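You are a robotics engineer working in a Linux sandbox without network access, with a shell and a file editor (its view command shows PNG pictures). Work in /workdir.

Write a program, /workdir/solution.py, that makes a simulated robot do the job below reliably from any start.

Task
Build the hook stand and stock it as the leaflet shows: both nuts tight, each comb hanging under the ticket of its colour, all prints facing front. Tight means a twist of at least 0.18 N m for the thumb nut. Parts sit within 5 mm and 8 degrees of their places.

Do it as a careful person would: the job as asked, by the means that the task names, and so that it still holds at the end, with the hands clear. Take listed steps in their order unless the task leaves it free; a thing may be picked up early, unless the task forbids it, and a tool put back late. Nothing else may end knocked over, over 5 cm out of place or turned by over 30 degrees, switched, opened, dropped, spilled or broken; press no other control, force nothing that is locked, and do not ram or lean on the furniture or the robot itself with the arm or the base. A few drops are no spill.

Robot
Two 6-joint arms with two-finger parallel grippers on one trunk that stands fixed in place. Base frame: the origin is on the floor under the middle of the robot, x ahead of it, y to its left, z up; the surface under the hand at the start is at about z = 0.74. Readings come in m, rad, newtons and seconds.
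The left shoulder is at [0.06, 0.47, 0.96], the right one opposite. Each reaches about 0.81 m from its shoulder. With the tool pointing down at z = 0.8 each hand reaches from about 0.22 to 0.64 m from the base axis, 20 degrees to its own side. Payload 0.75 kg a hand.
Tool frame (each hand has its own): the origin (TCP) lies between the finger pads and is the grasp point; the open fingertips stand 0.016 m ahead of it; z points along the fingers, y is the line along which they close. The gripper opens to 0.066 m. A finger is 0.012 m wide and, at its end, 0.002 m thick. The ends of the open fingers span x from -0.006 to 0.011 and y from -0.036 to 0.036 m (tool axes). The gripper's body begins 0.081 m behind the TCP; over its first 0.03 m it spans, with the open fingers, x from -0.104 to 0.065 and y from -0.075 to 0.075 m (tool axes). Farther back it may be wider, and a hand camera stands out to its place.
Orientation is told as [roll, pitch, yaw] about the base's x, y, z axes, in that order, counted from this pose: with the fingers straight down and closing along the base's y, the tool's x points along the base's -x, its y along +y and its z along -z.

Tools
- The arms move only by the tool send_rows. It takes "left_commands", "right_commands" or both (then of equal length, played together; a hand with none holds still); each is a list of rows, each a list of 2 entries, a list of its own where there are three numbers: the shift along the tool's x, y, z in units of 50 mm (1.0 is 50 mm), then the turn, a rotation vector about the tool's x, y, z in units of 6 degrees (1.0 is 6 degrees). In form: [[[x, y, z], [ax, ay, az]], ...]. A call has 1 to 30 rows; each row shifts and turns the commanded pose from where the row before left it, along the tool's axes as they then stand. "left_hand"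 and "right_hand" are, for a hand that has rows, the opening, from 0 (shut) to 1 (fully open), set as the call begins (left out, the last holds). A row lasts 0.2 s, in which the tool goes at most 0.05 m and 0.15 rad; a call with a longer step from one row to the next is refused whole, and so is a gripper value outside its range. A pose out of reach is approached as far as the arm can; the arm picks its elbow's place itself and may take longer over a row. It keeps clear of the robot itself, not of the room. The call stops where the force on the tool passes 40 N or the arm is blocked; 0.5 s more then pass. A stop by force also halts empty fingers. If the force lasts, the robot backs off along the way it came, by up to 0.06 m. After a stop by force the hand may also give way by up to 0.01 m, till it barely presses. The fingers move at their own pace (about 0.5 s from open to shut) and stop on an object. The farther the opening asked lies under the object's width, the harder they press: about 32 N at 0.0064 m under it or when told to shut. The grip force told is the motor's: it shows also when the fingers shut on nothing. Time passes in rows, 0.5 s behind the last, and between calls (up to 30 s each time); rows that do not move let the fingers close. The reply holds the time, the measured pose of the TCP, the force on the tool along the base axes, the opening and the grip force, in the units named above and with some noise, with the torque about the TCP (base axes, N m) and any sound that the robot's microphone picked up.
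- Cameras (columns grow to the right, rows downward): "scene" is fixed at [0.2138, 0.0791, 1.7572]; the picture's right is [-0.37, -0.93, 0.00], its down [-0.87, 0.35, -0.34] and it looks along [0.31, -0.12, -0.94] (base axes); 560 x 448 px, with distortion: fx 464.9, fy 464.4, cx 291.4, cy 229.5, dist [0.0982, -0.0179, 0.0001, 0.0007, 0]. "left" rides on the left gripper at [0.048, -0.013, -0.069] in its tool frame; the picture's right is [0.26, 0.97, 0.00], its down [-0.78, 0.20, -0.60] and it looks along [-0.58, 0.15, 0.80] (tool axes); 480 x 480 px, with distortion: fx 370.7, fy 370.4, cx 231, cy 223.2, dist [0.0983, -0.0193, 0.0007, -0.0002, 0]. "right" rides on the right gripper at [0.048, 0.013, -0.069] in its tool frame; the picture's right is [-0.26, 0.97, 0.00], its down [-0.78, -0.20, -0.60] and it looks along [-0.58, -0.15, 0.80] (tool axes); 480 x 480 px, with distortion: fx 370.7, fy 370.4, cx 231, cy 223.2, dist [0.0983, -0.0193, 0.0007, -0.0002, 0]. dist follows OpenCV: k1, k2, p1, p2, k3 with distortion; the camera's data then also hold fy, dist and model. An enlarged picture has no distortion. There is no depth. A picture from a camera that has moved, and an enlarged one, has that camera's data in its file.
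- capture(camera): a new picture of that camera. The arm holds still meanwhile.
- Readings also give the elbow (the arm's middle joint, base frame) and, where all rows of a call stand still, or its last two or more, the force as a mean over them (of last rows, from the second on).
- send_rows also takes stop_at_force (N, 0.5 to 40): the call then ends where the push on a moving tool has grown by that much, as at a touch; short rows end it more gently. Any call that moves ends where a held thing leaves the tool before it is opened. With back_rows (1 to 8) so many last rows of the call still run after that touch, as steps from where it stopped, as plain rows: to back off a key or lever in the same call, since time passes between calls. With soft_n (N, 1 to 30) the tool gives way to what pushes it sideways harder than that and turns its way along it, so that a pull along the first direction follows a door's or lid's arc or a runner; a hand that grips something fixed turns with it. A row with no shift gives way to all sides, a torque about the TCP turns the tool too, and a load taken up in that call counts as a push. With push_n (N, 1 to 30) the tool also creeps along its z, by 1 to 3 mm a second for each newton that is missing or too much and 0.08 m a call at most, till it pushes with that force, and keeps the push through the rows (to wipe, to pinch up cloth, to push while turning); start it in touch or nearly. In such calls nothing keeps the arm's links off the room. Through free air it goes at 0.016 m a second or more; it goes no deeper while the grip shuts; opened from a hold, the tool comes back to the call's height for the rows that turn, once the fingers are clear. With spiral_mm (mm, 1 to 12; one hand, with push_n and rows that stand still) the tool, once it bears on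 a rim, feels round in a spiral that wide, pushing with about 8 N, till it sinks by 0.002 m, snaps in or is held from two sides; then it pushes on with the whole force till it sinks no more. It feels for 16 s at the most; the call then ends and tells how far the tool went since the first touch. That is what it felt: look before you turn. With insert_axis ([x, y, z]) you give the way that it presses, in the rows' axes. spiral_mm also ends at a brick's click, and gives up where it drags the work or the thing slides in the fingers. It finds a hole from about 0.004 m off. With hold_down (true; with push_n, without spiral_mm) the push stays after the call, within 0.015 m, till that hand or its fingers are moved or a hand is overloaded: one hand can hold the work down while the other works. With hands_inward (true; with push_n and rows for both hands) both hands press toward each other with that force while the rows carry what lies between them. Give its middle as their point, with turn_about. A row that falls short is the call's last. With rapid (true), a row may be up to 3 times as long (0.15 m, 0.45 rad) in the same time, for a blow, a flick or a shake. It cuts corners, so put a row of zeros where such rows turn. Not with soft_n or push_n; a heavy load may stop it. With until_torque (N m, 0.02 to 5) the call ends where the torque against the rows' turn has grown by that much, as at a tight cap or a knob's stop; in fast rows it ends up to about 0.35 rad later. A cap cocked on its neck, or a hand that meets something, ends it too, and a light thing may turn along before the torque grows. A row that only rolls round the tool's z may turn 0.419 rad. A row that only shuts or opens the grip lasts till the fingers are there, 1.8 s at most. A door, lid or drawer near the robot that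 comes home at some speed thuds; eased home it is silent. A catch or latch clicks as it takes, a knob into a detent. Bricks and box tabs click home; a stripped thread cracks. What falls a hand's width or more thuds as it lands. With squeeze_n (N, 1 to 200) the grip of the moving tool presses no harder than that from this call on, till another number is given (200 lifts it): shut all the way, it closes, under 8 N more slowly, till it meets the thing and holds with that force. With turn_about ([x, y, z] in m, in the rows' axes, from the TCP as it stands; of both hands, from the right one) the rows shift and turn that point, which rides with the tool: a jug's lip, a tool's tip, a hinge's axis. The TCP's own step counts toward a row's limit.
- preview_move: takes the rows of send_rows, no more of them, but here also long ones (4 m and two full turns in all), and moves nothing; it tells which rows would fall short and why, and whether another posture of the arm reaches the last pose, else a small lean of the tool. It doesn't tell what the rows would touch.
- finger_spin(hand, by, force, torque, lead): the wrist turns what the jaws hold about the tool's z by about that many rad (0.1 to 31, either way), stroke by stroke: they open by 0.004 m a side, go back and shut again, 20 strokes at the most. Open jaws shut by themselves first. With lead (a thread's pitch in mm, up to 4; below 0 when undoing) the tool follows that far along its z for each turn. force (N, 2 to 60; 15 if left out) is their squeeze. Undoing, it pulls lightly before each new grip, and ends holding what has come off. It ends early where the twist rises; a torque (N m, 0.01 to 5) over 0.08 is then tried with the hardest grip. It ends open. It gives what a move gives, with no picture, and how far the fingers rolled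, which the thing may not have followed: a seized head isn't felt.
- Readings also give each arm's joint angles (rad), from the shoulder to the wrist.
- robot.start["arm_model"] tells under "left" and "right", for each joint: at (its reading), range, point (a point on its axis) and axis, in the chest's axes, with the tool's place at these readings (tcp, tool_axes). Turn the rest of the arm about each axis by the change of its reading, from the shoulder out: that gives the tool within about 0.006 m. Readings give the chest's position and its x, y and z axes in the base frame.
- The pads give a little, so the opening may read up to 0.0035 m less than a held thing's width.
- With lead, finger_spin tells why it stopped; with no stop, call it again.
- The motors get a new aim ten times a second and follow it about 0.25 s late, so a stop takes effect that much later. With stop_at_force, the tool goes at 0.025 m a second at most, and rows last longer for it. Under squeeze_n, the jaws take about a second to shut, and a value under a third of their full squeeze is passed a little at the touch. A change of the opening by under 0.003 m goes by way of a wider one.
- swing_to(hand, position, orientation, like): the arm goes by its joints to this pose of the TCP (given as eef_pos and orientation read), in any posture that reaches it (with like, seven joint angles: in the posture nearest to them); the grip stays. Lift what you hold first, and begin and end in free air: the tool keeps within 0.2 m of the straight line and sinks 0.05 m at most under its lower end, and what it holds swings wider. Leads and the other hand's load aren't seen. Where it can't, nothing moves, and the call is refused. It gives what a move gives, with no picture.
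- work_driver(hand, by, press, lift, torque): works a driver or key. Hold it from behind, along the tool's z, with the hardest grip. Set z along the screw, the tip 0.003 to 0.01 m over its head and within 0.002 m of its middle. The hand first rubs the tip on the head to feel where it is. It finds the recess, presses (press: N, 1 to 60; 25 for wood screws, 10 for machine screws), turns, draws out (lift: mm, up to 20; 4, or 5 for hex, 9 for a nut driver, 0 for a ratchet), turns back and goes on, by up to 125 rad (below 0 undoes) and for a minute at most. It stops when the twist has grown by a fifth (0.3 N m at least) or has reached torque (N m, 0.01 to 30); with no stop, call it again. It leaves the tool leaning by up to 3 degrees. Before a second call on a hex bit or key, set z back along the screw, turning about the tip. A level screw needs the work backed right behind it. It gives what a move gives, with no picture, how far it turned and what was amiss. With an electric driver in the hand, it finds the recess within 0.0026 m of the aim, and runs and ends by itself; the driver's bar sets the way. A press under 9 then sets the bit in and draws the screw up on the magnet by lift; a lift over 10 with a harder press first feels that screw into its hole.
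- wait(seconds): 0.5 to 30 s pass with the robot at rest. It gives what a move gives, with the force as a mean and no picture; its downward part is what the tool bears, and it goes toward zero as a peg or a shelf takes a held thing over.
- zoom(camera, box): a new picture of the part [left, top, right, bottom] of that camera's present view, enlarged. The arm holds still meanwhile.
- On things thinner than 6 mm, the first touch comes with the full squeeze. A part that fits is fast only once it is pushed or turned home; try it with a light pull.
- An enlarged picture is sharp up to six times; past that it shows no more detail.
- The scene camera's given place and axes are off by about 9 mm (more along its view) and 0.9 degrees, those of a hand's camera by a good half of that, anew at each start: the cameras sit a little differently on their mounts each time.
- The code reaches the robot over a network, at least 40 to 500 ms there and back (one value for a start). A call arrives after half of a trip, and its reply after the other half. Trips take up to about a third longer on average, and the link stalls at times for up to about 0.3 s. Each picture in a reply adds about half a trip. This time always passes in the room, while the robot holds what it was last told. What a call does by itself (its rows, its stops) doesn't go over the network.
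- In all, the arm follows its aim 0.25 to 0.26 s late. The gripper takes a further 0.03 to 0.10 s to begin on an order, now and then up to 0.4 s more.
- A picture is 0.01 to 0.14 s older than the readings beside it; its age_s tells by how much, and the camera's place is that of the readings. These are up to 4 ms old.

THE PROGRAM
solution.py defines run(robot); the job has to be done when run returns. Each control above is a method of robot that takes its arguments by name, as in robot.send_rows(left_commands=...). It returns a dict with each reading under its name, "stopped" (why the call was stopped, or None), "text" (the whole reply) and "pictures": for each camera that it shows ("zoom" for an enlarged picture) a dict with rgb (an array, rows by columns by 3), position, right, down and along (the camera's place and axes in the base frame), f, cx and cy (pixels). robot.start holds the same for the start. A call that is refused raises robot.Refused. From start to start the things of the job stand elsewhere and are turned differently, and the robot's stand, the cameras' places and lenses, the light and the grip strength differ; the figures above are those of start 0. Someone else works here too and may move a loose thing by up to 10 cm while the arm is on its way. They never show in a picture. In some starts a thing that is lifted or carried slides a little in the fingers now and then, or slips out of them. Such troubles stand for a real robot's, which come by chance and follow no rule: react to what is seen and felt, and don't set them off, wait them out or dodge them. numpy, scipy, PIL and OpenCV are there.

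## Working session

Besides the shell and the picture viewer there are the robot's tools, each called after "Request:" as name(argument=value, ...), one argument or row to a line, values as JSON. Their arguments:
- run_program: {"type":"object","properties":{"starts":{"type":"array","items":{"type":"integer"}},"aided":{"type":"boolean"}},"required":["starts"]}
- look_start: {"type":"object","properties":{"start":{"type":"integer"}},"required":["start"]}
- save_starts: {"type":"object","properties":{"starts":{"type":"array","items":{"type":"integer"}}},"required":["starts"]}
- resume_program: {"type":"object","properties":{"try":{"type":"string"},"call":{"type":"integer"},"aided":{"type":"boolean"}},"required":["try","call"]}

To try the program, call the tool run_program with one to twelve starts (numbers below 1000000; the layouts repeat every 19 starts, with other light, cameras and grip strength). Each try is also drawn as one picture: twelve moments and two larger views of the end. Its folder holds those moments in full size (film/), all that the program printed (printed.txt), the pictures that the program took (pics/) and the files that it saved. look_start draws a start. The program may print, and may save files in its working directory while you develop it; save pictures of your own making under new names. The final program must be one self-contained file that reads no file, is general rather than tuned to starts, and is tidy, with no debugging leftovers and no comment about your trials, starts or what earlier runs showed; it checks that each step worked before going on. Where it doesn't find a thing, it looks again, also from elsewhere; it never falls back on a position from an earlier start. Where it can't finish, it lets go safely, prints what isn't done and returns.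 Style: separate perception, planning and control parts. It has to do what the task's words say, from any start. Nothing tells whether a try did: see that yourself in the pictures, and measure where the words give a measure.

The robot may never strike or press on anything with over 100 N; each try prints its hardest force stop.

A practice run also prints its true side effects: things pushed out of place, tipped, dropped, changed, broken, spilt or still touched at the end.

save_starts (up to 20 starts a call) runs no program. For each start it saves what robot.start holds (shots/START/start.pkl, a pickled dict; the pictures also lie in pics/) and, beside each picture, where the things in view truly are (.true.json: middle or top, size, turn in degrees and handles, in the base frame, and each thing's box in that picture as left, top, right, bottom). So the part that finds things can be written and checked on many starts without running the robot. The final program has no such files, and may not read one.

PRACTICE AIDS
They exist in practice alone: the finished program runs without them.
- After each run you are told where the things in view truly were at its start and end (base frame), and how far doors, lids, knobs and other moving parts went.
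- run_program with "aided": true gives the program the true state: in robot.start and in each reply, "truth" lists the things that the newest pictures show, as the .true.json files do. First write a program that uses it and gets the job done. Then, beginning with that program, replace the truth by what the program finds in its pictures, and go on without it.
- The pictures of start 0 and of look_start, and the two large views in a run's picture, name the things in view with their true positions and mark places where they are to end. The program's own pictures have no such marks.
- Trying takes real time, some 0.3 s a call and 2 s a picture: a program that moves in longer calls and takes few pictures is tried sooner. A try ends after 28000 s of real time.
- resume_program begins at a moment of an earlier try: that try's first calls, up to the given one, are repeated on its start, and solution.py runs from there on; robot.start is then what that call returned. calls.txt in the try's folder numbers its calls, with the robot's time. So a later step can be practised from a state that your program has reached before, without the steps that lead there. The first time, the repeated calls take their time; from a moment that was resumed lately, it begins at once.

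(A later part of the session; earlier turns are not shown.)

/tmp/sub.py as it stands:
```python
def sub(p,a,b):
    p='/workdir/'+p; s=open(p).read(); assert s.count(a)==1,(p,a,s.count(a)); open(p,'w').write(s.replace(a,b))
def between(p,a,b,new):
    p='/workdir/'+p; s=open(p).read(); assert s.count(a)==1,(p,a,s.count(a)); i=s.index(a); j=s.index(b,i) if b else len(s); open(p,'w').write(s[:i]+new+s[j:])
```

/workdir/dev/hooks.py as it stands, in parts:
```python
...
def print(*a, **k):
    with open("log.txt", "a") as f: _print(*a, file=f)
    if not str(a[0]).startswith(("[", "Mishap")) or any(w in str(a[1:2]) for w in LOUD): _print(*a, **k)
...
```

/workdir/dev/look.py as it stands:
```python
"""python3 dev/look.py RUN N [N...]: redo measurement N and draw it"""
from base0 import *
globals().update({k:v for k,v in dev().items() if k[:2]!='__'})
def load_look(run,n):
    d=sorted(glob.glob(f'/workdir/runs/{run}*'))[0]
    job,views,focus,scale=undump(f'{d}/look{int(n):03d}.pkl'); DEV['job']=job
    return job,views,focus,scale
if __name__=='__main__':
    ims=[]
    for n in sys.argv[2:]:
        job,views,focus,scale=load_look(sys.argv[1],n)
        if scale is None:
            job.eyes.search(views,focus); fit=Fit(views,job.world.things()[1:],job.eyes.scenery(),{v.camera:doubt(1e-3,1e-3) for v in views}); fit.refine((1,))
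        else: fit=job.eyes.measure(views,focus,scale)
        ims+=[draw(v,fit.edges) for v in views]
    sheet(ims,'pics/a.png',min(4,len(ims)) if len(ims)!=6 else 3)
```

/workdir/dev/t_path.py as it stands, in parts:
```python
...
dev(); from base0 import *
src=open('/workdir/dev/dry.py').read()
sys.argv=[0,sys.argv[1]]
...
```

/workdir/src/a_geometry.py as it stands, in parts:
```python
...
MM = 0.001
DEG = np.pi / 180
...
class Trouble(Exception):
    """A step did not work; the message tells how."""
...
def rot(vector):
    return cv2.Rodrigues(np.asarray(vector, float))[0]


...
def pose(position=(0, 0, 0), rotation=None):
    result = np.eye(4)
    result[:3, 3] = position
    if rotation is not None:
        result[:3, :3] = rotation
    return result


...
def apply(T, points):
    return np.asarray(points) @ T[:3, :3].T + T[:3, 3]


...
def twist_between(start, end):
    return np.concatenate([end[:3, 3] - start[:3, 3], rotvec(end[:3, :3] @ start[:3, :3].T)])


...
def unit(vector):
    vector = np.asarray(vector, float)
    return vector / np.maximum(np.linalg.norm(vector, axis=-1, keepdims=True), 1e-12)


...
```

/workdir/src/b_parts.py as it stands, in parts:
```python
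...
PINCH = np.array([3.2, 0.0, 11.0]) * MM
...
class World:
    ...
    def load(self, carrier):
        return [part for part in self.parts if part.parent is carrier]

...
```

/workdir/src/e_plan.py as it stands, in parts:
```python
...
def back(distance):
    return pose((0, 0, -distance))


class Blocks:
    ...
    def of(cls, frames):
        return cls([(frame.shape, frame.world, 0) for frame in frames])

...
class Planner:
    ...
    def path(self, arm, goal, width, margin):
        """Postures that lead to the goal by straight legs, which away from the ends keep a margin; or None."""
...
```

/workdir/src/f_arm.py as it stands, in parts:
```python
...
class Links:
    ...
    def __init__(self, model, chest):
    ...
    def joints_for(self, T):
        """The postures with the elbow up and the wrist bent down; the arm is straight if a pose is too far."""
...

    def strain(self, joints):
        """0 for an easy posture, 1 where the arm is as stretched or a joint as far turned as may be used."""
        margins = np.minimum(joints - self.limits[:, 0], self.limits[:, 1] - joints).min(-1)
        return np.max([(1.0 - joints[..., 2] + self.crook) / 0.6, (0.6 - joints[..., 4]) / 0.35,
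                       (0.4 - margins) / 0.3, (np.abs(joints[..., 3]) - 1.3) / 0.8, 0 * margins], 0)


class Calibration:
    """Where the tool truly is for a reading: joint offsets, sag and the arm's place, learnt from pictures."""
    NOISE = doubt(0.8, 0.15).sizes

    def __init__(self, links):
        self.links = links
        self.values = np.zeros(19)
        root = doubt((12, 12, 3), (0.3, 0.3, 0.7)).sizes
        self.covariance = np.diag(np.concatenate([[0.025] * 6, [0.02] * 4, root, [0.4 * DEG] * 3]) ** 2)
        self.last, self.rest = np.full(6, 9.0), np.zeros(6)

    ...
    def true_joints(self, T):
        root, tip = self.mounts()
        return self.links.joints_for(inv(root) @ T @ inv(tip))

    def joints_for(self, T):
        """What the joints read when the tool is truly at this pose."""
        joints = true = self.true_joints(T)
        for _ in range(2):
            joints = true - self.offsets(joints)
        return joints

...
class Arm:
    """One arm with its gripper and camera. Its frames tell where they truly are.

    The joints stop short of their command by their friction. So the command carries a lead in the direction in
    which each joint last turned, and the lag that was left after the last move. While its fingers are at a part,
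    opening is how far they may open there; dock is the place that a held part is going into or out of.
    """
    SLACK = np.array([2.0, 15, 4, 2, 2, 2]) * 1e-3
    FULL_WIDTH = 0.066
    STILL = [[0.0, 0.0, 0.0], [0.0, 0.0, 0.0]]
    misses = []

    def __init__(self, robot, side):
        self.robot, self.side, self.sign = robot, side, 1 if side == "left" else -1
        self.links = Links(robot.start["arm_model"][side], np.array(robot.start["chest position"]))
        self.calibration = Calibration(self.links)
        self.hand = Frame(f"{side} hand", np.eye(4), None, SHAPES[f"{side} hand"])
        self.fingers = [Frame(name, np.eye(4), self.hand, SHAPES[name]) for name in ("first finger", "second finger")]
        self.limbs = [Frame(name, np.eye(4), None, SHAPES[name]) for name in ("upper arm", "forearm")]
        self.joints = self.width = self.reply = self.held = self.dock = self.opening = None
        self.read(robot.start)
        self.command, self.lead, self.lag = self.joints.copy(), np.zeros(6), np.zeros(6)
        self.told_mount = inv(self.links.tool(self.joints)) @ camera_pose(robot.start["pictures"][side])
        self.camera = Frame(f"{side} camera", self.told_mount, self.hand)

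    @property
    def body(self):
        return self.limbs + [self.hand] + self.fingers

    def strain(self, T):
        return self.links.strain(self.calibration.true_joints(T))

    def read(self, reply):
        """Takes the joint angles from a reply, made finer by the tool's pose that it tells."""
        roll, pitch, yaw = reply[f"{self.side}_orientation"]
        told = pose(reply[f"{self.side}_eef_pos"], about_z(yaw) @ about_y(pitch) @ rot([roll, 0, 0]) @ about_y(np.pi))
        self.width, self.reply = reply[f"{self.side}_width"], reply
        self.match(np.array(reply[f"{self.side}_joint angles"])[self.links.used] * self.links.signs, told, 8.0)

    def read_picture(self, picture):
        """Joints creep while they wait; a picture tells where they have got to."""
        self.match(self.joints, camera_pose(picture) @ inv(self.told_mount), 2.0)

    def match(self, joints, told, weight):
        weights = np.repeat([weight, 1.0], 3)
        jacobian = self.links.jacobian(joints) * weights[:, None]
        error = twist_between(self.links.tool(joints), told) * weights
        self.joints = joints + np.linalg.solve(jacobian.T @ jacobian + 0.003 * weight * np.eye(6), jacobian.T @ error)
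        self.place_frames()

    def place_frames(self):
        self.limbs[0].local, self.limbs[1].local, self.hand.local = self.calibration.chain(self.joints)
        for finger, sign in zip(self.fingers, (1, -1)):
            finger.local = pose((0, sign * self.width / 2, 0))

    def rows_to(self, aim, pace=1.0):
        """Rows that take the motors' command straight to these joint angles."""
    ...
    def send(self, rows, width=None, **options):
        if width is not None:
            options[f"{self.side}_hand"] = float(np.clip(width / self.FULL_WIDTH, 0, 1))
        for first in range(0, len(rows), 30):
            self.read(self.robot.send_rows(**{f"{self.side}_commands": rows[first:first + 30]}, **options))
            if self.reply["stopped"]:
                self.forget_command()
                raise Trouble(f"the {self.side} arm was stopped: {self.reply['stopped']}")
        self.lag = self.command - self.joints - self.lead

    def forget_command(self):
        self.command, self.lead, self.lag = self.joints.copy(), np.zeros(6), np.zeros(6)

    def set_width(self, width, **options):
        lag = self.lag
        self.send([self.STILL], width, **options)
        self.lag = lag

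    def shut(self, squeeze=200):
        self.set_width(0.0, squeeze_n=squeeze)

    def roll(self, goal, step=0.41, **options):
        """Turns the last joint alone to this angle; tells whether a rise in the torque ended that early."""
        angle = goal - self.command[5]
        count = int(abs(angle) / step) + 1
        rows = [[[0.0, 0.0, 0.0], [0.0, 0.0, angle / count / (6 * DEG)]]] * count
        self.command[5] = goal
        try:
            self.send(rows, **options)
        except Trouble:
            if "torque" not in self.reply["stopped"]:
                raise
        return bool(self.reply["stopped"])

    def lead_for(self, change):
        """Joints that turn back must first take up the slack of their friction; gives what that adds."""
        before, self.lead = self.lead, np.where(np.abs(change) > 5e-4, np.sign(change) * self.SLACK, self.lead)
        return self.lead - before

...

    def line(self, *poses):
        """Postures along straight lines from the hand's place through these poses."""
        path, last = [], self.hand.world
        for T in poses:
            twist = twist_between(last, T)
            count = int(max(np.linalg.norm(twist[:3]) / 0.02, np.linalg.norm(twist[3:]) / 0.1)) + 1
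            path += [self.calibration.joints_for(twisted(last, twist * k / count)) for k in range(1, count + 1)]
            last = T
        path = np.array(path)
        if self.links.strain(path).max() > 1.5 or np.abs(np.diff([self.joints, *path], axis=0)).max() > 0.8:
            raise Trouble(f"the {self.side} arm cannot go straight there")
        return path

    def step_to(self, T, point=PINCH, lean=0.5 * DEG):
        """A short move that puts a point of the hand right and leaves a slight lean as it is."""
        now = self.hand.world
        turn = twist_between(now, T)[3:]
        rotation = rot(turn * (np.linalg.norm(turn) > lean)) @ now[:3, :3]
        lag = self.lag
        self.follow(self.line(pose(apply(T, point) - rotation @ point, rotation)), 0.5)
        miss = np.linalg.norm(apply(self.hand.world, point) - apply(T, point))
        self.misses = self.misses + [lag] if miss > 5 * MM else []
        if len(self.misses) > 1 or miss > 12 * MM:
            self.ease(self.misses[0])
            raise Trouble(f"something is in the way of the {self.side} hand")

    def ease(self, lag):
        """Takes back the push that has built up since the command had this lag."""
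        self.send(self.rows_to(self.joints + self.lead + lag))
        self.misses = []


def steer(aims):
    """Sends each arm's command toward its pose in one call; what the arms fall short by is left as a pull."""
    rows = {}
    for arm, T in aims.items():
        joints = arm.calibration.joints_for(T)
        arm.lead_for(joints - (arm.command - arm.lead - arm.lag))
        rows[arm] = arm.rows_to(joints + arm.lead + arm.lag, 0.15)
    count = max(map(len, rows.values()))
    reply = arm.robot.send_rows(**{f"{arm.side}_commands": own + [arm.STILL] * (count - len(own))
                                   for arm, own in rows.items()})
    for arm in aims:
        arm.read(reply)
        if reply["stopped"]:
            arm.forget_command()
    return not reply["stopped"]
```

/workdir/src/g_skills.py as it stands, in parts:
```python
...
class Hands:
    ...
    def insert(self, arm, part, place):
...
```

```bash
cd /workdir; cat dev/hooks.py; cat dev/dry.py; cat mk.sh; sed -n 1,110p src/a_geometry.py
```

```text
# ---------------------------------------------------------------- development only
import pickle, time, io, os, traceback
np.set_printoptions(precision=1, suppress=True, linewidth=220)
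U = np.array([1e3, 1e3, 1e3, 57.3, 57.3, 57.3])
DEV = dict(calls=0, looks=0, truth={}, t=0.0, t0=time.time(), job=None, save=True)


class _P(pickle.Pickler):
    def persistent_id(self, o):
        if isinstance(o, type) and globals().get(o.__name__) is o and o.__module__ == Frame.__module__: return ("class", o.__name__)
        if isinstance(o, Shape):
            for k, v in SHAPES.items():
                if v is o: return ("shape", k)
        if isinstance(o, Spy): return ("robot", 0)
        if o is DEV["job"].mishaps: return ("dict", 1)
        if isinstance(o, np.ndarray) and o.ndim == 3 and o.shape[0] > 300 and o.shape[1] > 300 and o.dtype == np.float32:
            return ("image", DEV.setdefault("images", {}).get(id(o)))
        if o is DEV["job"].planner.grasp_sets: return ("dict", 0)


def dump(name, what):
    with open(name, "wb") as f: _P(f).dump(what)


def undump(name, robot=None):
    class _U(pickle.Unpickler):
        def persistent_load(self, p):
            k, v = p
            if k == "image" and name.startswith("/tmp/dry"): return None
            if k == "image":
                import glob
                files = sorted((f for f in glob.glob(os.path.dirname(name) + "/pics/*.png") if "/000_" not in f), key=lambda f: int(os.path.basename(f).split("_")[0]))
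                first = min(int(m.split("_")[0]) for m in [os.path.basename(f) for f in files]) if files else 0
                calls = open(os.path.dirname(name) + "/calls.txt").read().splitlines() if os.path.exists(os.path.dirname(name) + "/calls.txt") else []
                import re
                log = open(os.path.dirname(name) + "/log.txt").read(); c0 = int(re.match(r"\[(\d+)", log).group(1))
                if c0 > 10 and any(l.split()[0] == str(c0) and l.split()[-1] in ("zoom", "capture") for l in calls): files = files[1:]
                f = v and int(v.split("_")[0]) < len(files) and files[int(v.split("_")[0])]
                if not f or not os.path.exists(f): return None
                return cv2.GaussianBlur(cv2.imread(f)[..., ::-1].astype(np.float32), (0, 0), 0.8)
            return {"class": lambda: globals()[v], "shape": lambda: SHAPES[v], "robot": lambda: robot, "dict": dict}[k]()
    return _U(open(name, "rb")).load()


class Spy:
    Refused = None
    def __init__(self, robot):
        self.robot, self.start, self.Refused = robot, robot.start, robot.Refused
        self.note(robot.start)
    def note(self, r):
        DEV["t"] = r.get("time_s", DEV["t"])
        if r.get("truth"):
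            DEV["truth"] = r["truth"]; things = r["truth"]["things"] if isinstance(r["truth"], dict) else r["truth"]
            old = DEV.setdefault("old", [])
            for t in things:
                if "centre" not in t: continue
                same = [o for o in old if o["name"] == t["name"]]
                d = [np.linalg.norm(np.subtract(o["centre"], t["centre"])) for o in same]
                if d and min(d) < 0.0016: continue
                if d and min(d) < 0.02: old.remove(same[int(np.argmin(d))])
                if DEV["calls"] > DEV.get("first", 0): say("  truth", t["name"], np.array(t["centre"]) * 1e3, t.get("yaw"), t.get("tilt"), f"moved {min(d) * 1e3:.0f}" if d else "")
                old.append(t)
    def __getattr__(self, name):
        def call(**kw):
            r = getattr(self.robot, name)(**kw)
            DEV["calls"] += 1; self.note(r)
            if r.get("pictures"):
                DEV["pics"] = DEV.get("pics", -1) + 1
                DEV["last_pic"] = f"{DEV['pics']:03d}_{next(iter(r['pictures']))}.png"
            if r.get("stopped") and "torque grew" not in r["stopped"]: say("STOPPED", name, r["stopped"])
            for line in r["text"].splitlines():
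                if "sound" in line.lower() or "heard" in line.lower() or "microphone" in line.lower(): say("SOUND", line)
            if name in ("finger_spin",) or "push_n" in kw: say(name, {k: v for k, v in kw.items() if "commands" not in k}, "|".join(l for l in r["text"].splitlines() if not l.startswith(("left_", "right_", "chest", "time_s"))))
            return r
        return call


def say(*a):
    print(f"[{DEV['calls']} {DEV['t']:.0f}s {time.time() - DEV['t0']:.0f}r]", *a, flush=True)


def wrap_(cls, name):
    def deco(f):
        old = getattr(cls, name)
        setattr(cls, name, lambda self, *a, **k: f(old, self, *a, **k))
    return deco


def brief(T): return np.r_[T[:3, 3] * 1e3, yaw_of(T) / DEG, tilt_of(T) / DEG]


@wrap_(Eyes, "take")
def _(old, self, arm, reply):
    v = old(self, arm, reply); v.name = DEV.get("last_pic"); DEV.setdefault("images", {})[id(v.image)] = v.name
    return v


@wrap_(Eyes, "measure")
def _(old, self, views, focus=(), scale=1.0):
    DEV["looks"] += 1; n = DEV["looks"]; t = time.process_time()
    if DEV["save"]: dump(f"look{n:03d}.pkl", (DEV["job"], views, focus, scale))
    frames = [a.hand for a in self.arms] + [p for p in dict.fromkeys([*focus, self.world.base]) if p.parent]
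    before = [f.local for f in frames]
    fit = old(self, views, focus, scale); DEV["fit"] = fit
    moves = [f"{f.name} {twist_between(b, f.local) * U}" for f, b in zip(frames, before) if np.abs(b - f.local).max() > 2e-4]
    say(f" look{n} x{scale}", " ".join(f"{getattr(v, 'name', '')[:-4]}:{fit.support(view=v):.2f}/{fit.count(view=v)}" for v in views),
        "|", " ".join(f"{p.name}:{fit.seen[p]:.2f}/{fit.count(p)}" for p in focus), "|", "; ".join(moves), f"{time.process_time() - t:.1f}s")
    return fit


@wrap_(Eyes, "search")
def _(old, self, views, part):
    t = time.process_time(); DEV["looks"] += 1
    if DEV["save"]: dump(f"look{DEV['looks']:03d}.pkl", (DEV["job"], views, part, None))
    r = old(self, views, part); say(f" search{DEV['looks']}", part.name, round(r, 2), r and brief(part.world), f"{time.process_time() - t:.1f}s"); return r


@wrap_(Hands, "carry")
def _(old, self, m):
    H, P = m.part.world @ m.grasp, m.place.pose() @ m.grasp
    say("CARRY", m.part.name, m.arm.side, f"cost {m.cost:.2f} width {m.width * 1e3:.0f} open {np.array(m.openings) * 1e3} from", brief(m.part.world), "to", brief(m.place.pose()),
        "depth", round(m.place.depth * 1e3), "z", H[:3, 2] * 10, P[:3, 2] * 10, "xz", H[2, 0].round(1), f"strain {m.arm.strain(H):.2f} {m.arm.strain(P):.2f}")
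    old(self, m)
    say(" done; misfit", np.array(m.place.misfit(m.part)) * [1e3, 57.3], m.part.seated)


@wrap_(Arm, "step_to")
def _(old, self, T, point=PINCH, *a):
    old(self, T, point, *a); p = self.held; place = DEV.get("place")
    extra = f"s {place.progress(p) * 1e3:.1f} off {Hands.offsets(p, place).ravel() * 1e3}" if p and place and p.kind != "base" else ""
    say("   step err", (apply(self.hand.world, point) - apply(T, point)) * 1e3, f"{gap_between(T, self.hand.world)[1] / DEG:.1f}d", "lag", self.lag * 1e3, "F", np.array(self.reply[self.side + "_ft_force"]), extra)


@wrap_(Arm, "roll")
def _(old, self, goal, *a, **k):
    j = self.joints[5]; r = old(self, goal, *a, **k); say(f"  roll {j:.2f} -> {self.joints[5]:.2f} of {goal:.2f}", k, r, self.reply[self.side + "_wrist_torque"][2]); return r


@wrap_(Arm, "set_width")
def _(old, self, w, **k):
    old(self, w, **k); say(f"  width {w * 1e3:.1f} -> {self.width * 1e3:.1f} force {self.reply[self.side + '_gripper_force']}")


for _n in ("insert", "set_down"):
    @wrap_(Hands, _n)
    def _(old, self, arm, part, place):
        DEV["place"] = place; return old(self, arm, part, place)


@wrap_(Hands, "watch")
def _(old, self, arm, part, place, *a):
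    old(self, arm, part, place, *a)
    say(f"  watch: s {place.progress(part) * 1e3:.1f} off", self.offsets(part, place).ravel() * 1e3, f"turn {place.misfit(part)[1] / DEG:.1f}", "spread", DEV["fit"].spread(part, place.parent, part.tips[0]) * U * 10)


for _n in ("path", "lookout", "route"):
    @wrap_(Planner, _n)
    def _(old, self, *a, _n=_n, **k):
        t = time.process_time(); r = old(self, *a, **k); t = time.process_time() - t
        if _n == "path": say("  path", a[0].side, r and len(r), a[3], f"{t:.1f}s")
        if _n == "lookout": say("  lookout", r is not None and (r @ a[0].camera.local)[:3, 3] * 1e3 - a[2].pose()[:3, 3] * 1e3, f"{t:.1f}s")
        if _n == "route": say(" route", a[0].name, r and round(r.cost, 2), f"{t:.1f}s")
        return r


def checkpoint(tag=""):
    dump(f"state{DEV['calls']:04d}.pkl", DEV["job"]); say("CHECKPOINT", DEV["calls"], tag)


def begin(robot, state=None):
    spy = Spy(robot)
    if state:
        DEV["job"] = job = undump(state, spy); DEV["calls"] = DEV["first"] = int(state[-8:-4])
        if not hasattr(job, "surveyed"):
            job.__dict__.update(move=None, doubted=set(), in_a_row=0, surveyed=True, uncalibrated=[], inspected=False)
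            job.planner.failed = []
            for a in job.arms: a.dock = a.opening = None
            for p in job.world.parts: p.seated = bool(p.place and p.place.depth and p.parent is not job.world.table)
        job.mishaps = Trouble, robot.Refused
    else:
        DEV["job"] = job = Job(spy)
    return job


@wrap_(Job, "note")
def _(old, self, m):
    say("TROUBLE", repr(m), [f"{f.name}:{f.lineno}" for f in traceback.extract_tb(m.__traceback__) if f.name not in ("_", "<lambda>")][-4:])
    DEV["troubles"] = DEV.get("troubles", 0) + 1
    old(self, m)
    if DEV["troubles"] > DEV.get("most", 99) or self.in_a_row >= DEV.get("row", 99): raise Halt()


class Halt(Exception): pass


@wrap_(Eyes, "absent")
def _(old, self, views, part):
    r = old(self, views, part)
    if r: say("  absent", part.name)
    return r


_steer = steer
def steer(aims):
    r = _steer(aims)
    say("   steer", *[f"{a.side[0]} off {twist_between(a.hand.world, T)[[0, 1, 2, 5]] * U[[0, 1, 2, 5]]} F {np.array(a.reply[a.side + '_ft_force'])} w {a.width * 1e3:.0f}" for a, T in aims.items()])
    return r


@wrap_(Hands, "slide")
def _(old, self, moves, way):
    say("SLIDE", brief(way[0]), "to", brief(way[-1]), [(m.arm.side, np.round(apply(m.grasp, PINCH) * 1e3).tolist(), m.grasp[:3, 2].round(1).tolist()) for m in moves])
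    old(self, moves, way); say(" slid to", brief(self.world.base.world))


_print = print
def print(*a, **k):
    with open("log.txt", "a") as f: _print(*a, file=f)
    if not str(a[0]).startswith(("[", "Mishap")) or any(w in str(a[1:2]) for w in LOUD): _print(*a, **k)
LOUD = ("SOUND", "TROUBLE")
"""Dry run: real planner and job, ideal arms, no vision after the survey.  dry.py N|STATEFILE [fault seed]"""
from base0 import *
import time, traceback, os
dev(); from base0 import *
g['say']=lambda *a: LOG.append(" ".join(map(str,a)))
LOG=[]
arg=sys.argv[1]; seed=int(sys.argv[2]) if len(sys.argv)>2 else None
rng=np.random.default_rng(seed)
W={}
def send(self, rows, width=None, **o):
    DEV['calls']+=1
    self.joints=self.command-self.lead; self.reply=dict(self.reply); self.reply['stopped']=None
    if width is not None: self.width=max(min(width,.066), W.get(self.side,0)-.0009 if width==0 else 0)
    if o.get('until_torque') in (0.1,0.28) and (o['until_torque']>.2 or rng.random()<.5): self.reply['stopped']='torque grew'; self.place_frames(); self.forget_command(); raise Trouble('torque')
    if seed is not None and self.held and rng.random()<.002: self.width=0.0; LOG.append('FAULT slip'); W['drop']=self.held
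    self.place_frames(); self.lag=np.zeros(6)
def steer(aims):
    for a,T in aims.items(): a.joints=a.command=a.calibration.joints_for(T); a.lead=np.zeros(6); a.place_frames()
    return True
g['steer']=steer
if not arg.endswith('.pkl'):
    j=Job(Hybrid(arg)); DEV['job']=j; Arm.send=send; j.survey()
    0 and print(arg,[(p.name,(apply(inv(j.world.table.world),p.world[:3,3])*1e3).round().tolist()) for p in j.world.known() if not p.place.depth],'doubted',[p.name for p in j.doubted])
else:
    j=undump(arg,None); DEV['job']=j; j.mishaps=Trouble,; Arm.send=send
    for p in j.world.parts: p.tips=np.array(KINDS[p.kind].tips)*MM
    for a in j.arms: a.forget_command()
grip=Hands.grip
def grip2(self,m): W[m.arm.side]=m.width; return grip(self,m)
Hands.grip=grip2
class F:
    def __init__(s,focus): s.seen={p:.8 for p in focus}
    def spread(s,*a): return np.zeros(6)
DEV['fit']=F([])
def sight(self,views,part,others=()):
    if W.get('drop') is part: return False
    return not (seed is not None and rng.random()<.01)
def locate(self,views,part):
    W.pop('drop',None); w=self.world; w.lose(part)
    vac=w.vacancies(part.kind)
    if part.kind in FLAT or part.kind=='upright': w.put(part,vac[0])
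    else: sp=j.planner.spots(part,j.planner.obstacles(part)); w.put(part,sp[rng.integers(len(sp))])
    return .9
Eyes.capture=lambda s,a=None:None; Eyes.zooms=lambda s,*a:[]; Eyes.measure=lambda s,v,focus=(),scale=1:F(focus); Eyes.sight=sight
Eyes.calibrate=lambda *a:True; Eyes.absent=lambda s,v,p: seed is not None and rng.random()<.1; Eyes.locate=locate
NAME=os.path.basename(arg).split('.')[0].replace('dry_','').split('@')[0]; os.makedirs('/tmp/dry',exist_ok=True)
adv=Job.advance; K=[0]
def advance(self):
    if not arg.endswith('.pkl') or arg.endswith('@0.pkl'):
        for a in self.arms: a.robot=None
        self.eyes.robot=None; dump(f'/tmp/dry/{NAME}@{K[0]}.pkl',self); LOG.append(f'STEP {K[0]}'); K[0]+=1
    return adv(self)
Job.advance=advance
t=time.time(); DEV['row']=2 if seed is None else 99
try: j.work(); j.leave()
except Halt: pass
except Exception as e: print('FAILED',repr(e),[f'{f.name}:{f.lineno}' for f in traceback.extract_tb(e.__traceback__) if f.name not in ('_','<lambda>')][-4:])
open(f'/tmp/dry/{NAME}_{seed}.txt','w').write("\n".join(LOG))
print(NAME,'steps',K[0],'calls',DEV['calls'],f'{time.time()-t:.0f}s',' '.join((l.split()[1][:3] if l.split()[2] in('left','right') else l.split()[2][:3])+l.split(' cost ')[0].split()[-1][0].upper()+l.split(' cost ')[1][:3] if l.startswith('CARRY') else l[:5] for l in LOG if l.startswith(('CARRY','SLIDE','TROUB','FAULT'))))
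#!/bin/bash
# mk.sh STATE(run:call or -) UNTIL [exp file]
cd /workdir
if [ "$1" = "-" ]; then S=None; else S="'/workdir/runs/${1%:*}/state$(printf %04d ${1#*:}).pkl'"; fi
printf "\nSTATE, UNTIL = $S, '$2'\ndef patch(job): pass\n" > /tmp/cfg.py
./build.sh /tmp/cfg.py exp/go.py $3
"""Builds the hook stand and stocks it, with two arms and three cameras.

The kit's shapes are known; where they are is measured by fitting their edges to pictures. One hand carries a
part while the other hand's camera watches it go in. The parts of this file: geometry, the kit, perception,
planning, control, and the job.
"""
import copy
import heapq
import itertools
from collections import namedtuple

import cv2
import numpy as np
from scipy.spatial import ConvexHull

MM = 0.001
DEG = np.pi / 180
UP = np.array([0.0, 0.0, 1.0])


class Trouble(Exception):
    """A step did not work; the message tells how."""


# ======================================================================================
# Geometry: poses are 4 x 4 matrices, twists are (shift, rotation vector)
# ======================================================================================

def rot(vector):
    return cv2.Rodrigues(np.asarray(vector, float))[0]


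def about_y(angle):
    cosine, sine = np.cos(angle), np.sin(angle)
    return np.array([[cosine, 0, sine], [0, 1, 0], [-sine, 0, cosine]])


def about_z(angle):
    cosine, sine = np.cos(angle), np.sin(angle)
    return np.array([[cosine, -sine, 0], [sine, cosine, 0], [0, 0, 1]])


def rotvec(matrix):
    """Rotation vector of a rotation matrix, exact also for very small turns."""
    skew = np.array([matrix[2, 1] - matrix[1, 2], matrix[0, 2] - matrix[2, 0], matrix[1, 0] - matrix[0, 1]]) / 2
    sine, cosine = np.linalg.norm(skew), (np.trace(matrix) - 1) / 2
    if cosine < -0.99:
        return cv2.Rodrigues(np.ascontiguousarray(matrix))[0].ravel()
    return skew * (np.arctan2(sine, cosine) / sine if sine > 1e-9 else 1.0)


def pose(position=(0, 0, 0), rotation=None):
    result = np.eye(4)
    result[:3, 3] = position
    if rotation is not None:
        result[:3, :3] = rotation
    return result


def at(x=0.0, y=0.0, z=0.0, yaw=0.0):
    """Pose from millimetres and degrees."""
    return pose(np.array([x, y, z]) * MM, about_z(yaw * DEG))


def inv(T):
    return pose(-T[:3, :3].T @ T[:3, 3], T[:3, :3].T)


def trued(T):
    """A pose freed of the rounding errors that pile up in its axes."""
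    left, _, right = np.linalg.svd(T[:3, :3])
    return pose(T[:3, 3], left @ right)


def apply(T, points):
    return np.asarray(points) @ T[:3, :3].T + T[:3, 3]


def shifted(T, shift):
    return pose(T[:3, 3] + shift, T[:3, :3])


def twisted(T, twist):
    """T shifted, and turned about its own origin, along the axes of its parent."""
    return pose(T[:3, 3] + twist[:3], rot(twist[3:]) @ T[:3, :3])


def twist_between(start, end):
    return np.concatenate([end[:3, 3] - start[:3, 3], rotvec(end[:3, :3] @ start[:3, :3].T)])


def gap_between(start, end):
    """Distance and angle between two poses."""
    twist = twist_between(start, end)
    return np.linalg.norm(twist[:3]), np.linalg.norm(twist[3:])


def yaw_of(T):
    return np.arctan2(T[1, 0] - T[0, 1], T[0, 0] + T[1, 1])


def tilt_of(T):
    return np.arccos(np.clip(T[2, 2], -1, 1))


def wrap(angle):
    return (angle + np.pi) % (2 * np.pi) - np.pi


def unit(vector):
```

```bash
cd /workdir; ls -t dev exp | head -40; cat exp/go.py; ls -t /tmp/*.py | head
```

```text
dev:
t_chk.py
t_b24.py
t_fr4.py
t_n20.py
t_fr3.py
t_fr2.py
t_fr.py
plot.py
ctx.sh
t_stow.py
t_relay.py
hooks.py
t_path.py
dry.py
t_surv.py
base0.py
t_sign2.py
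t_route2.py
t_route.py
t_fall.py
look.py
t_wire.py
t_comb.py
t_hand.py
t_sign.py
big.py
sub.py
cmp.py
t_looks.py
t1.py
t_slide.py
t_search.py
common.py
t_ev.py
t_plan.py
t_survey.py
room.py
an4b.py
rec4.pkl


def run(robot):
    job = begin(robot, STATE)
    patch(job)
    advance = Job.advance

    def stepping(self):
        if self.surveyed and not self.uncalibrated and not (self.move and self.move.arm.held):
            kind = next(self.open_places(), ['end'])[0]
            if kind == UNTIL and (kind != 'upright' or self.hands.near(self.world.base.world, self.planner.base_goal())): raise Halt()
        if time.time() > DEV.get('stop', 1e99): raise Halt()
        more = advance(self)
        checkpoint()
        return more
    Job.advance = stepping
    try:
        job.work()
        job.leave()
    except Halt:
        print('halted at', next(job.open_places(), ['end'])[0], 'call', DEV['calls'])
    except Exception as t:
        print("FAILED", repr(t), [f"{f.name}:{f.lineno}" for f in traceback.extract_tb(t.__traceback__) if f.name not in ("_", "<lambda>")][-5:])
    print("real", round(time.time() - DEV["t0"]), "cpu", round(time.process_time()))
/tmp/cfg.py
/tmp/p1.py
/tmp/fmt.py
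/tmp/t1.py
/tmp/e1.py
/tmp/p2.py
/tmp/e6.py
/tmp/w1.py
/tmp/e5.py
/tmp/e4.py
```

```bash
cd /workdir; cat dev/t_fr4.py; sed -n 110,266p src/a_geometry.py | grep -n "class\|def " 
```

```text
from base0 import *
globals().update({k:v for k,v in dev().items() if k[:2]!='__'})
import pickle
from scipy.optimize import least_squares
job=undump(sorted(glob.glob('/workdir/runs/031_start27/state*.pkl'))[0]); L=job.arms[0].links
X=[];Y=[]
for s in (0,27):
  log=pickle.load(open(f'/workdir/runs/034_start{s}/fr.pkl','rb'));C=np.array([l[2] for l in log])*1e3;Q=np.array([l[3] for l in log])*1e3
  for p in range(11):
    for a in (0,1):
        c,q=C[p*15:p*15+15,a],Q[p*15:p*15+15,a]; out=[]
        for j in range(6):
            f=lambda p:(np.clip(q[:-1,j],c[1:,j]-p[0]-p[1],c[1:,j]-p[0]+p[1])-q[1:,j])
            r=least_squares(f,[np.mean(c[:,j]-q[:,j]),3]); out.append([*r.x,np.std(r.fun)])
        J=q.mean(0)/1e3; u,f,t=L.chain(J); o=about_z(J[0])[:,0]
        X.append([p,(f[:3,3]-L.shoulder)@o,f[:3,2]@o*L.fore,t[:3,2]@o*L.hand]);Y.append(out)
X=np.array(X);Y=np.array(Y)
for p in range(11):
    m=X[:,0]==p; print(p,X[m].mean(0)[1:]*1e3,'S',Y[m,:,1].mean(0),'b',Y[m,:,0].mean(0),'rms',Y[m,:,2].mean(0))
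for j in range(6):
  for A,n in ((np.c_[np.ones(len(X)),X[:,1:]],'full'),(np.c_[np.ones(len(X)),X[:,1:].sum(1)],'r'),(np.c_[np.ones(len(X)),X[:,1:3].sum(1)],'wrist')):
    w=np.linalg.lstsq(A,Y[:,j,1],rcond=None)[0]; print(j,n,w,np.std(A@w-Y[:,j,1]).round(2),end=' | ')
  print()
A=np.c_[np.ones(len(X)),X[:,1:]]
for j in (1,2,4): w=np.linalg.lstsq(A,Y[:,j,0],rcond=None)[0]; print('b',j,w,np.std(A@w-Y[:,j,0]).round(2))
1:def unit(vector):
6:def cross(a, b):
10:class Solid:
13:    def __init__(self, corners, colour, smooth=0.0, edges=True, hollow=None):
17:    def faces_and_edges(self):
33:class Shape:
37:    def __init__(self, solids, rings=()):
81:    def resting_poses(self):
96:def box(x, y, z, colour, **options):
100:def span(half, middle=0.0):
104:def prism(section, axis, extent, colour, **options):
110:def circle(radius, middle=(0.0, 0.0, 0.0), count=12):
115:def rod(start, end, radius, colour, **options):
122:def pocket(middle, half, wall, z, lead, colour, ends=True):
137:class Frame:
140:    def __init__(self, name, local, parent=None, shape=None):
144:    def world(self):
148:    def world(self, T):
151:    def chain(self):
154:    def attach(self, parent):
```

```bash
cd /workdir; cat dev/t_fr3.py; cat dev/t_fr2.py | head -40; cat dev/sub.py
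```

```text
import pickle,sys; from plot import *
from scipy.optimize import least_squares
np.set_printoptions(precision=1,suppress=True,linewidth=200)
S=(0,20,26,27,31,24,29,16)
logs={s:pickle.load(open(f'/workdir/runs/032_start{s}/fr.pkl','rb')) for s in S}
res=[]
for s in S:
  log=logs[s];C=np.array([l[2] for l in log])*1e3;Q=np.array([l[3] for l in log])*1e3;tags=np.array([l[0] for l in log])
  for a in (0,1):
    for part in (slice(1,77),slice(78,154)):
        c,q,t=C[part,a],Q[part,a],tags[part]; ok=t[1:]!='wait'; out=[]
        for j in range(6):
            f=lambda p:(np.clip(q[:-1,j],c[1:,j]-p[0]-p[1],c[1:,j]-p[0]+p[1])-q[1:,j])[ok]
            r=least_squares(f,[np.mean(c[:,j]-q[:,j]),5]); out.append([*r.x,np.std(r.fun)])
        out=np.array(out); res.append(out)
        if s in (0,20): print(s,a,'b',out[:,0],'S',out[:,1],'rms',out[:,2])
res=np.array(res).reshape(8,2,2,6,3)
for p in (0,1): print('posture',p,'S mean',res[:,:,p,:,1].mean((0,1)),'sd',res[:,:,p,:,1].std((0,1)),'rms',res[:,:,p,:,2].mean((0,1)),'b',res[:,:,p,:,0].mean((0,1)),res[:,:,p,:,0].std((0,1)))
print('b change',(res[:,:,1,:,0]-res[:,:,0,:,0]).std((0,1)))
def evalu(Sl,gain,tag):
    E=[]
    for s in S:
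      log=logs[s];C=np.array([l[2] for l in log])*1e3;Q=np.array([l[3] for l in log])*1e3;tags=[l[0] for l in log]
      for a in (0,1):
        c,q=C[:,a],Q[:,a]
        for i in range(len(c)):
            if tags[i]=='go': b=c[i]-q[i]-np.sign(q[i]-q[i-1])*Sl if i else c[i]-q[i]; n=0; continue
            if tags[i]=='wait': continue
            pred=np.clip(q[i-1],c[i]-b-Sl,c[i]-b+Sl); n+=1
            if tags[i]==tag: E.append(pred-q[i])
            d=q[i]-q[i-1]; moving=(np.abs(d)>1.5)
            z=c[i]-q[i]; g=max(gain,1/(n+1))
            b=np.where(moving,b+g*(z-np.sign(d)*Sl-b),b+g*(np.clip(b,z-Sl,z+Sl)-b))
    return np.sqrt(np.mean(np.square(E),0))
for Sl in ([2,15,4,2,2,2],[3,18,7,3,4,3.5]):
    for g in (1,0.5,0.3,0.15): print(Sl,g,evalu(np.array(Sl),g,'rand'),evalu(np.array(Sl),g,'ramp'))
import pickle,sys; from plot import *
np.set_printoptions(precision=1,suppress=True,linewidth=200)
S=(0,20,26,27,31,24,29,16)
logs={s:pickle.load(open(f'/workdir/runs/032_start{s}/fr.pkl','rb')) for s in S}
for s in S:
    log=logs[s];c=np.array([l[2] for l in log]);q=np.array([l[3] for l in log]);w=[i for i,l in enumerate(log) if l[0]=='wait']
    print(s,'wait creep rms',np.sqrt(((q[w]-q[np.array(w)-1])**2).mean((0,1)))*1e3, 'raw-fine',np.std(np.abs(np.array([l[5] for l in log])[:,:,[0,1,3,4,5,6]])-np.abs(q),(0,1))*1e3)
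log=logs[20];c=np.array([l[2] for l in log]);q=np.array([l[3] for l in log])
for i in range(14,36): print(log[i][0],log[i][1],(c[i,0]-c[i-1,0])[0]*1e3,(q[i,0]-q[i-1,0])*1e3,(q[i,1]-q[i-1,1])*1e3)
def sub(p,a,b):
    p='/workdir/'+p; s=open(p).read(); assert s.count(a)==1,(p,a,s.count(a)); open(p,'w').write(s.replace(a,b))
def between(p,a,b,new):
    p='/workdir/'+p; s=open(p).read(); assert s.count(a)==1,(p,a,s.count(a)); i=s.index(a); j=s.index(b,i) if b else len(s); open(p,'w').write(s[:i]+new+s[j:])
```

```bash
cd /workdir; cat dev/t_chk.py; ls runs/031_start27 | grep -v "^look\|^state"; grep truth runs/031_start27/log.txt | tail -12; ls shots/0/pics 2>/dev/null; python3 -c "
import json,glob
f=sorted(glob.glob('shots/0/**/*scene*.true.json',recursive=True))[0]
d=json.load(open(f)); print(type(d)); t=d['things'] if isinstance(d,dict) else d
print([k for k in d] if isinstance(d,dict) else '')
for x in t: print({k:v for k,v in x.items() if k not in('box',)})
" | cut -c1-220
```

```text
from look import *
import re,io,contextlib
for run in sys.argv[2:]:
  L=open(f'/workdir/runs/{run}/log.txt').read().splitlines(); T={}; last=None
  for l in L:
    m=re.search(r'truth (.*?) \[(.*?)\] (\S+) (\S+)',l)
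    if m: T[m.group(1)]=np.array(m.group(2).split(),float),float(m.group(3))
    m=re.search(r' look(\d+) x1.0',l)
    if m: last=int(m.group(1))
    m=re.search(r'CARRY (.*?) (left|right)',l)
    if m: name=m.group(1)
    if 'done; misfit' in l and sys.argv[1] in name:
        job,views,focus,scale=load_look(run,last); p=focus[0]
        with contextlib.redirect_stdout(io.StringIO()): job.eyes.sight(views,p)
        w=job.world; B=inv(w.base.world); b=T['hook stand base']; t=T.get(name)
        tr=t and about_z(-(b[1]+90)*DEG)@(t[0]-b[0]*[1,1,0])-[0,0,740]
        print(run[-2:],name,'tip',(apply(inv(p.place.pose())@p.world,p.tips[0])-p.tips[0])*1e3,'rot',rotvec((inv(p.place.pose())@p.world)[:3,:3])/DEG,'mid',apply(B@p.world,p.shape.middle)*1e3,'true',tr,f'{DEV["fit"].seen[p]:.2f}/{DEV["fit"].count(p)}',DEV['fit'].spread(p,p.parent,p.tips[0])[:3]*1e3,l[-6:])
calls.txt
film
film.png
log.txt
pics
printed.txt
solution.py
[1176 1776s 2066r]   truth green ticket [421. 175. 942.] -89.0 1 moved 3
[1177 1777s 2067r]   truth green comb [369. 177. 856.] -92.0 1 moved 3
[1178 1778s 2068r]   truth green ticket [421. 175. 939.] -89.0 0 moved 3
[1179 1779s 2070r]   truth green comb [369. 179. 858.] -92.0 1 moved 3
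[1179 1779s 2070r]   truth green ticket [421. 175. 937.] -89.0 0 moved 2
[1179 1779s 2070r]   truth display hook [385. 177. 905.] -90.0 7 moved 3
[1180 1779s 2071r]   truth green comb [370. 176. 856.] -92.0 2 moved 4
[1180 1779s 2071r]   truth green ticket [422. 176. 932.] -89.0 0 moved 5
[1180 1779s 2071r]   truth display hook [385. 176. 903.] -90.0 0 moved 2
[1181 1780s 2072r]   truth hook bar [422.  75. 900.] 90.0 0 moved 2
[1183 1784s 2076r]   truth green comb [371. 177. 854.] -92.0 2 moved 2
[1183 1784s 2076r]   truth green ticket [419. 176. 933.] -90.0 7 moved 3
000_left.json
000_left.png
000_left.true.json
000_right.json
000_right.png
000_right.true.json
000_scene.json
000_scene.png
000_scene.true.json
<class 'dict'>
['time_s', 'things']
{'name': 'hook stand base', 'centre': [0.577, -0.004, 0.762], 'size': [0.34, 0.145, 0.044], 'yaw': -97.0, 'tilt': 0, 'foot_top_z': [0.74, 0.784]}
{'name': 'upright', 'centre': [0.655, 0.245, 0.829], 'size': [0.02, 0.02, 0.166], 'yaw': -90.0, 'tilt': 0, 'foot_top_z': [0.746, 0.912]}
{'name': 'upright', 'centre': [0.655, 0.305, 0.829], 'size': [0.02, 0.02, 0.166], 'yaw': -90.0, 'tilt': 0, 'foot_top_z': [0.746, 0.912]}
{'name': 'dotted back panel', 'centre': [0.52, 0.38, 0.812], 'size': [0.262, 0.003, 0.132], 'yaw': 0.0, 'tilt': 0, 'foot_top_z': [0.746, 0.878]}
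{'name': 'hook bar', 'centre': [0.438, -0.027, 0.751], 'size': [0.328, 0.02, 0.023], 'yaw': -88.0, 'tilt': 0, 'foot_top_z': [0.74, 0.763]}
{'name': 'display hook', 'centre': [0.434, -0.233, 0.779], 'size': [0.028, 0.099, 0.04], 'yaw': -90.0, 'tilt': 0, 'foot_top_z': [0.759, 0.799]}
{'name': 'green comb', 'centre': [0.647, -0.335, 0.801], 'size': [0.052, 0.006, 0.11], 'yaw': -90.0, 'tilt': 2, 'foot_top_z': [0.746, 0.856]}
{'name': 'green ticket', 'centre': [0.465, 0.24, 0.766], 'size': [0.046, 0.003, 0.041], 'yaw': -90.0, 'tilt': 0, 'foot_top_z': [0.746, 0.787]}
{'name': 'display hook', 'centre': [0.434, -0.285, 0.779], 'size': [0.028, 0.099, 0.04], 'yaw': -90.0, 'tilt': 0, 'foot_top_z': [0.759, 0.799]}
{'name': 'pink comb', 'centre': [0.567, -0.255, 0.801], 'size': [0.052, 0.006, 0.11], 'yaw': -90.0, 'tilt': 2, 'foot_top_z': [0.746, 0.856]}
{'name': 'pink ticket', 'centre': [0.545, 0.24, 0.766], 'size': [0.046, 0.003, 0.041], 'yaw': -90.0, 'tilt': 0, 'foot_top_z': [0.746, 0.787]}
{'name': 'display hook', 'centre': [0.434, -0.337, 0.779], 'size': [0.028, 0.099, 0.04], 'yaw': -90.0, 'tilt': 0, 'foot_top_z': [0.759, 0.799]}
{'name': 'orange comb', 'centre': [0.647, -0.255, 0.801], 'size': [0.052, 0.006, 0.11], 'yaw': -90.0, 'tilt': 2, 'foot_top_z': [0.746, 0.856]}
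{'name': 'orange ticket', 'centre': [0.465, 0.31, 0.766], 'size': [0.046, 0.003, 0.041], 'yaw': -90.0, 'tilt': 0, 'foot_top_z': [0.746, 0.787]}
{'name': 'display hook', 'centre': [0.434, -0.389, 0.779], 'size': [0.028, 0.099, 0.04], 'yaw': -90.0, 'tilt': 0, 'foot_top_z': [0.759, 0.799]}
{'name': 'purple comb', 'centre': [0.567, -0.335, 0.801], 'size': [0.052, 0.006, 0.11], 'yaw': -90.0, 'tilt': 2, 'foot_top_z': [0.746, 0.856]}
```

```bash
cd /workdir; cp -r src /tmp/src_before_fixes; cat > /tmp/e1.py <<'EOF'
import sys; sys.path.insert(0,'/workdir/dev')
from sub import *
F='src/f_arm.py'
sub('src/a_geometry.py','import copy\n','import contextlib\nimport copy\n')
between(F,'    def strain(self, joints):\n        """0 for an easy','\n\nclass Calibration','''    def strain(self, joints):
        """0 for an easy posture, 1 where the arm is as stretched or a joint as far turned as may be used."""
        margins = np.minimum(joints - self.limits[:, 0], self.limits[:, 1] - joints).min(-1)
        return np.max([(1.0 - joints[..., 2] + self.crook) / 0.6, (0.6 - joints[..., 4]) / 0.35,
                       (0.4 - margins) / 0.3, (np.abs(joints[..., 3]) - 1.3) / 0.8, 0 * margins], 0)

    def slack(self, joints):
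        """How far each joint's command must run ahead before it turns; the shoulder's grows with its load."""
        reach = self.upper * np.sin(joints[1] + self.crook) + self.fore * np.sin(joints[1] + joints[2])
        return np.array([2.6, 5.8 + 31 * abs(reach), 8.0, 3.0, 4.3, 3.3]) * 1e-3
''')
between(F,'    The joints stop short of their command','    def __init__(self, robot, side):','''    The joints stop short of their command by their friction. So the command carries a lead in the sense in which
    each joint is to turn, and the lag that the last moves have shown. While its fingers are at a part, opening is
    how far they may open there; dock is the place that a held part is going into or out of.
    """
    FULL_WIDTH = 0.066
    STILL = [[0.0, 0.0, 0.0], [0.0, 0.0, 0.0]]

''')
sub(F,'''        self.joints = self.width = self.reply = self.held = self.dock = self.opening = None
        self.read(robot.start)
        self.command, self.lead, self.lag = self.joints.copy(), np.zeros(6), np.zeros(6)
''','''        self.joints = self.width = self.reply = self.held = self.dock = self.opening = None
        self.command = self.sense = self.lag = self.lag_variance = None
        self.read(robot.start)
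        self.forget_command()
''')
sub(F,'''    def strain(self, T):
        return self.links.strain(self.calibration.true_joints(T))
''','''    @property
    def lead(self):
        return self.sense * self.links.slack(self.joints)

    def strain(self, T):
        return self.links.strain(self.calibration.true_joints(T))

    @contextlib.contextmanager
    def imagined(self, T):
        """Lets the arm's frames stand for a while as if the open hand were at this pose."""
        real = self.joints, self.width
        self.joints, self.width = self.calibration.joints_for(T), self.FULL_WIDTH
        self.place_frames()
        try:
            yield
        finally:
            self.joints, self.width = real
            self.place_frames()
''')
between(F,'''        self.lag = self.command - self.joints - self.lead
''','    def roll(self','''
    def forget_command(self):
        self.command, self.sense, self.lag, self.lag_variance = self.joints.copy(), np.zeros(6), np.zeros(6), 1e-4

    def learn_lag(self, turned):
        """A joint that has turned shows its lag, give or take its stickiness; one that has not only bounds it."""
        behind, slack, way = self.command - self.joints, self.links.slack(self.joints), np.linalg.norm(turned)
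        sense = np.where(np.abs(self.sense) == 1, self.sense, np.sign(turned))
        shown = np.where(np.abs(turned) > 1.5e-3, behind - sense * slack, np.clip(self.lag, behind - slack, behind + slack))
        variance = self.lag_variance + 0.0006 ** 2 + (0.02 * way) ** 2
        gain = variance / (variance + 0.0025 ** 2 + (0.015 * way) ** 2)
        self.lag, self.lag_variance = self.lag + gain * (shown - self.lag), (1 - gain) * variance

    def set_width(self, width, **options):
        self.send([self.STILL], width, **options)
        self.lag_variance += 0.002 ** 2

    def shut(self, squeeze=200):
        self.set_width(0.0, squeeze_n=squeeze)

''')
sub(F,'''        self.command[5] = goal
''','''        self.command[5], self.sense[5] = goal, np.sign(angle)
''')
between(F,'    def lead_for(self, change):','    def line(self, *poses):','''    def lead_for(self, joints, change):
        """The lead for a change that ends at this posture; a joint that is to stand still is given less of it."""
        self.sense = np.where(np.abs(change) > 1e-3, np.sign(change), self.sense / 2)
        return self.sense * self.links.slack(joints)

    def follow(self, path, pace=1.0, width=None):
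        """Goes through these postures; joints that turn back first take up their slack."""
        rows, start, last, lead = [], self.joints, self.joints, self.lead
        for joints in path:
            before, lead = lead, self.lead_for(joints, joints - last)
            if np.abs(lead - before).max() > 0.01 and np.abs(joints - last).max() > 0.01:
                rows += self.rows_to(last + self.lag + self.sense * self.links.slack(last))
            self.lag = self.lag * np.exp(-np.sum((joints - last) ** 2))
            rows += self.rows_to(joints + self.lag + lead, pace)
            last = joints
        self.send(rows + [self.STILL] * (len(rows) > 4), width)
        self.learn_lag(self.joints - start)

''')
between(F,'    def step_to(self, T','\n\ndef steer','''    def step_to(self, T, point=PINCH, lean=0.5 * DEG):
        """A short move that puts a point of the hand right and leaves a slight lean as it is; gives the miss."""
        now, aim = self.hand.world, apply(T, point)
        turn = twist_between(now, T)[3:]
        rotation = rot(turn * (np.linalg.norm(turn) > lean)) @ now[:3, :3]
        self.follow(self.line(pose(aim - rotation @ point, rotation)), 0.5)
        return aim - apply(self.hand.world, point)

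    def creep(self, poses, point=PINCH, lean=0.5 * DEG):
        """Steps through these poses, and gives up if the hand is held back."""
        lag, shortfalls = self.lag, 0
        for T in poses:
            way = unit(apply(T, point) - apply(self.hand.world, point))
            miss = self.step_to(T, point, lean)
            shortfalls = shortfalls + 1 if miss @ way > 5 * MM else 0
            if shortfalls > 1 or np.linalg.norm(miss) > 15 * MM:
                self.ease(lag)
                raise Trouble(f"something is in the way of the {self.side} hand")

    def ease(self, lag):
        """Takes back the push that has built up since the command had this lag."""
        self.lag, self.sense = lag, self.sense / 2
        self.send(self.rows_to(self.joints + self.lead + lag))
''')
sub(F,'''        arm.lead_for(joints - (arm.command - arm.lead - arm.lag))
        rows[arm] = arm.rows_to(joints + arm.lead + arm.lag, 0.15)
''','''        lead = arm.lead_for(joints, joints - (arm.command - arm.lead - arm.lag))
        rows[arm] = arm.rows_to(joints + lead + arm.lag, 0.15)
''')
EOF
python3 /tmp/e1.py; sed -n 110,116p src/a_geometry.py; sed -n 165,215p src/f_arm.py
```

```text
def unit(vector):
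    vector = np.asarray(vector, float)
    return vector / np.maximum(np.linalg.norm(vector, axis=-1, keepdims=True), 1e-12)


def cross(a, b):
    def imagined(self, T):
        """Lets the arm's frames stand for a while as if the open hand were at this pose."""
        real = self.joints, self.width
        self.joints, self.width = self.calibration.joints_for(T), self.FULL_WIDTH
        self.place_frames()
        try:
            yield
        finally:
            self.joints, self.width = real
            self.place_frames()

    def read(self, reply):
        """Takes the joint angles from a reply, made finer by the tool's pose that it tells."""
        roll, pitch, yaw = reply[f"{self.side}_orientation"]
        told = pose(reply[f"{self.side}_eef_pos"], about_z(yaw) @ about_y(pitch) @ rot([roll, 0, 0]) @ about_y(np.pi))
        self.width, self.reply = reply[f"{self.side}_width"], reply
        self.match(np.array(reply[f"{self.side}_joint angles"])[self.links.used] * self.links.signs, told, 8.0)

    def read_picture(self, picture):
        """Joints creep while they wait; a picture tells where they have got to."""
        self.match(self.joints, camera_pose(picture) @ inv(self.told_mount), 2.0)

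    def match(self, joints, told, weight):
        weights = np.repeat([weight, 1.0], 3)
        jacobian = self.links.jacobian(joints) * weights[:, None]
        error = twist_between(self.links.tool(joints), told) * weights
        self.joints = joints + np.linalg.solve(jacobian.T @ jacobian + 0.003 * weight * np.eye(6), jacobian.T @ error)
        self.place_frames()

    def place_frames(self):
        self.limbs[0].local, self.limbs[1].local, self.hand.local = self.calibration.chain(self.joints)
        for finger, sign in zip(self.fingers, (1, -1)):
            finger.local = pose((0, sign * self.width / 2, 0))

    def rows_to(self, aim, pace=1.0):
        """Rows that take the motors' command straight to these joint angles."""
        poses = [self.links.tool(joints) for joints in np.linspace(self.command, aim, 9)]
        shift, turn = np.max([gap_between(a, b) for a, b in zip(poses, poses[1:])], 0) * 8
        count = int(max(shift / 0.044, turn / 0.135) / pace) + 1
        poses = [self.links.tool(joints) for joints in np.linspace(self.command, aim, count + 1)]
        self.command = np.array(aim)
        steps = [inv(a) @ b for a, b in zip(poses, poses[1:])]
        return [[(step[:3, 3] / 0.05).tolist(), (rotvec(step[:3, :3]) / (6 * DEG)).tolist()] for step in steps]

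    def send(self, rows, width=None, **options):
        if width is not None:
            options[f"{self.side}_hand"] = float(np.clip(width / self.FULL_WIDTH, 0, 1))
        for first in range(0, len(rows), 30):
            self.read(self.robot.send_rows(**{f"{self.side}_commands": rows[first:first + 30]}, **options))
            if self.reply["stopped"]:
                self.forget_command()
```

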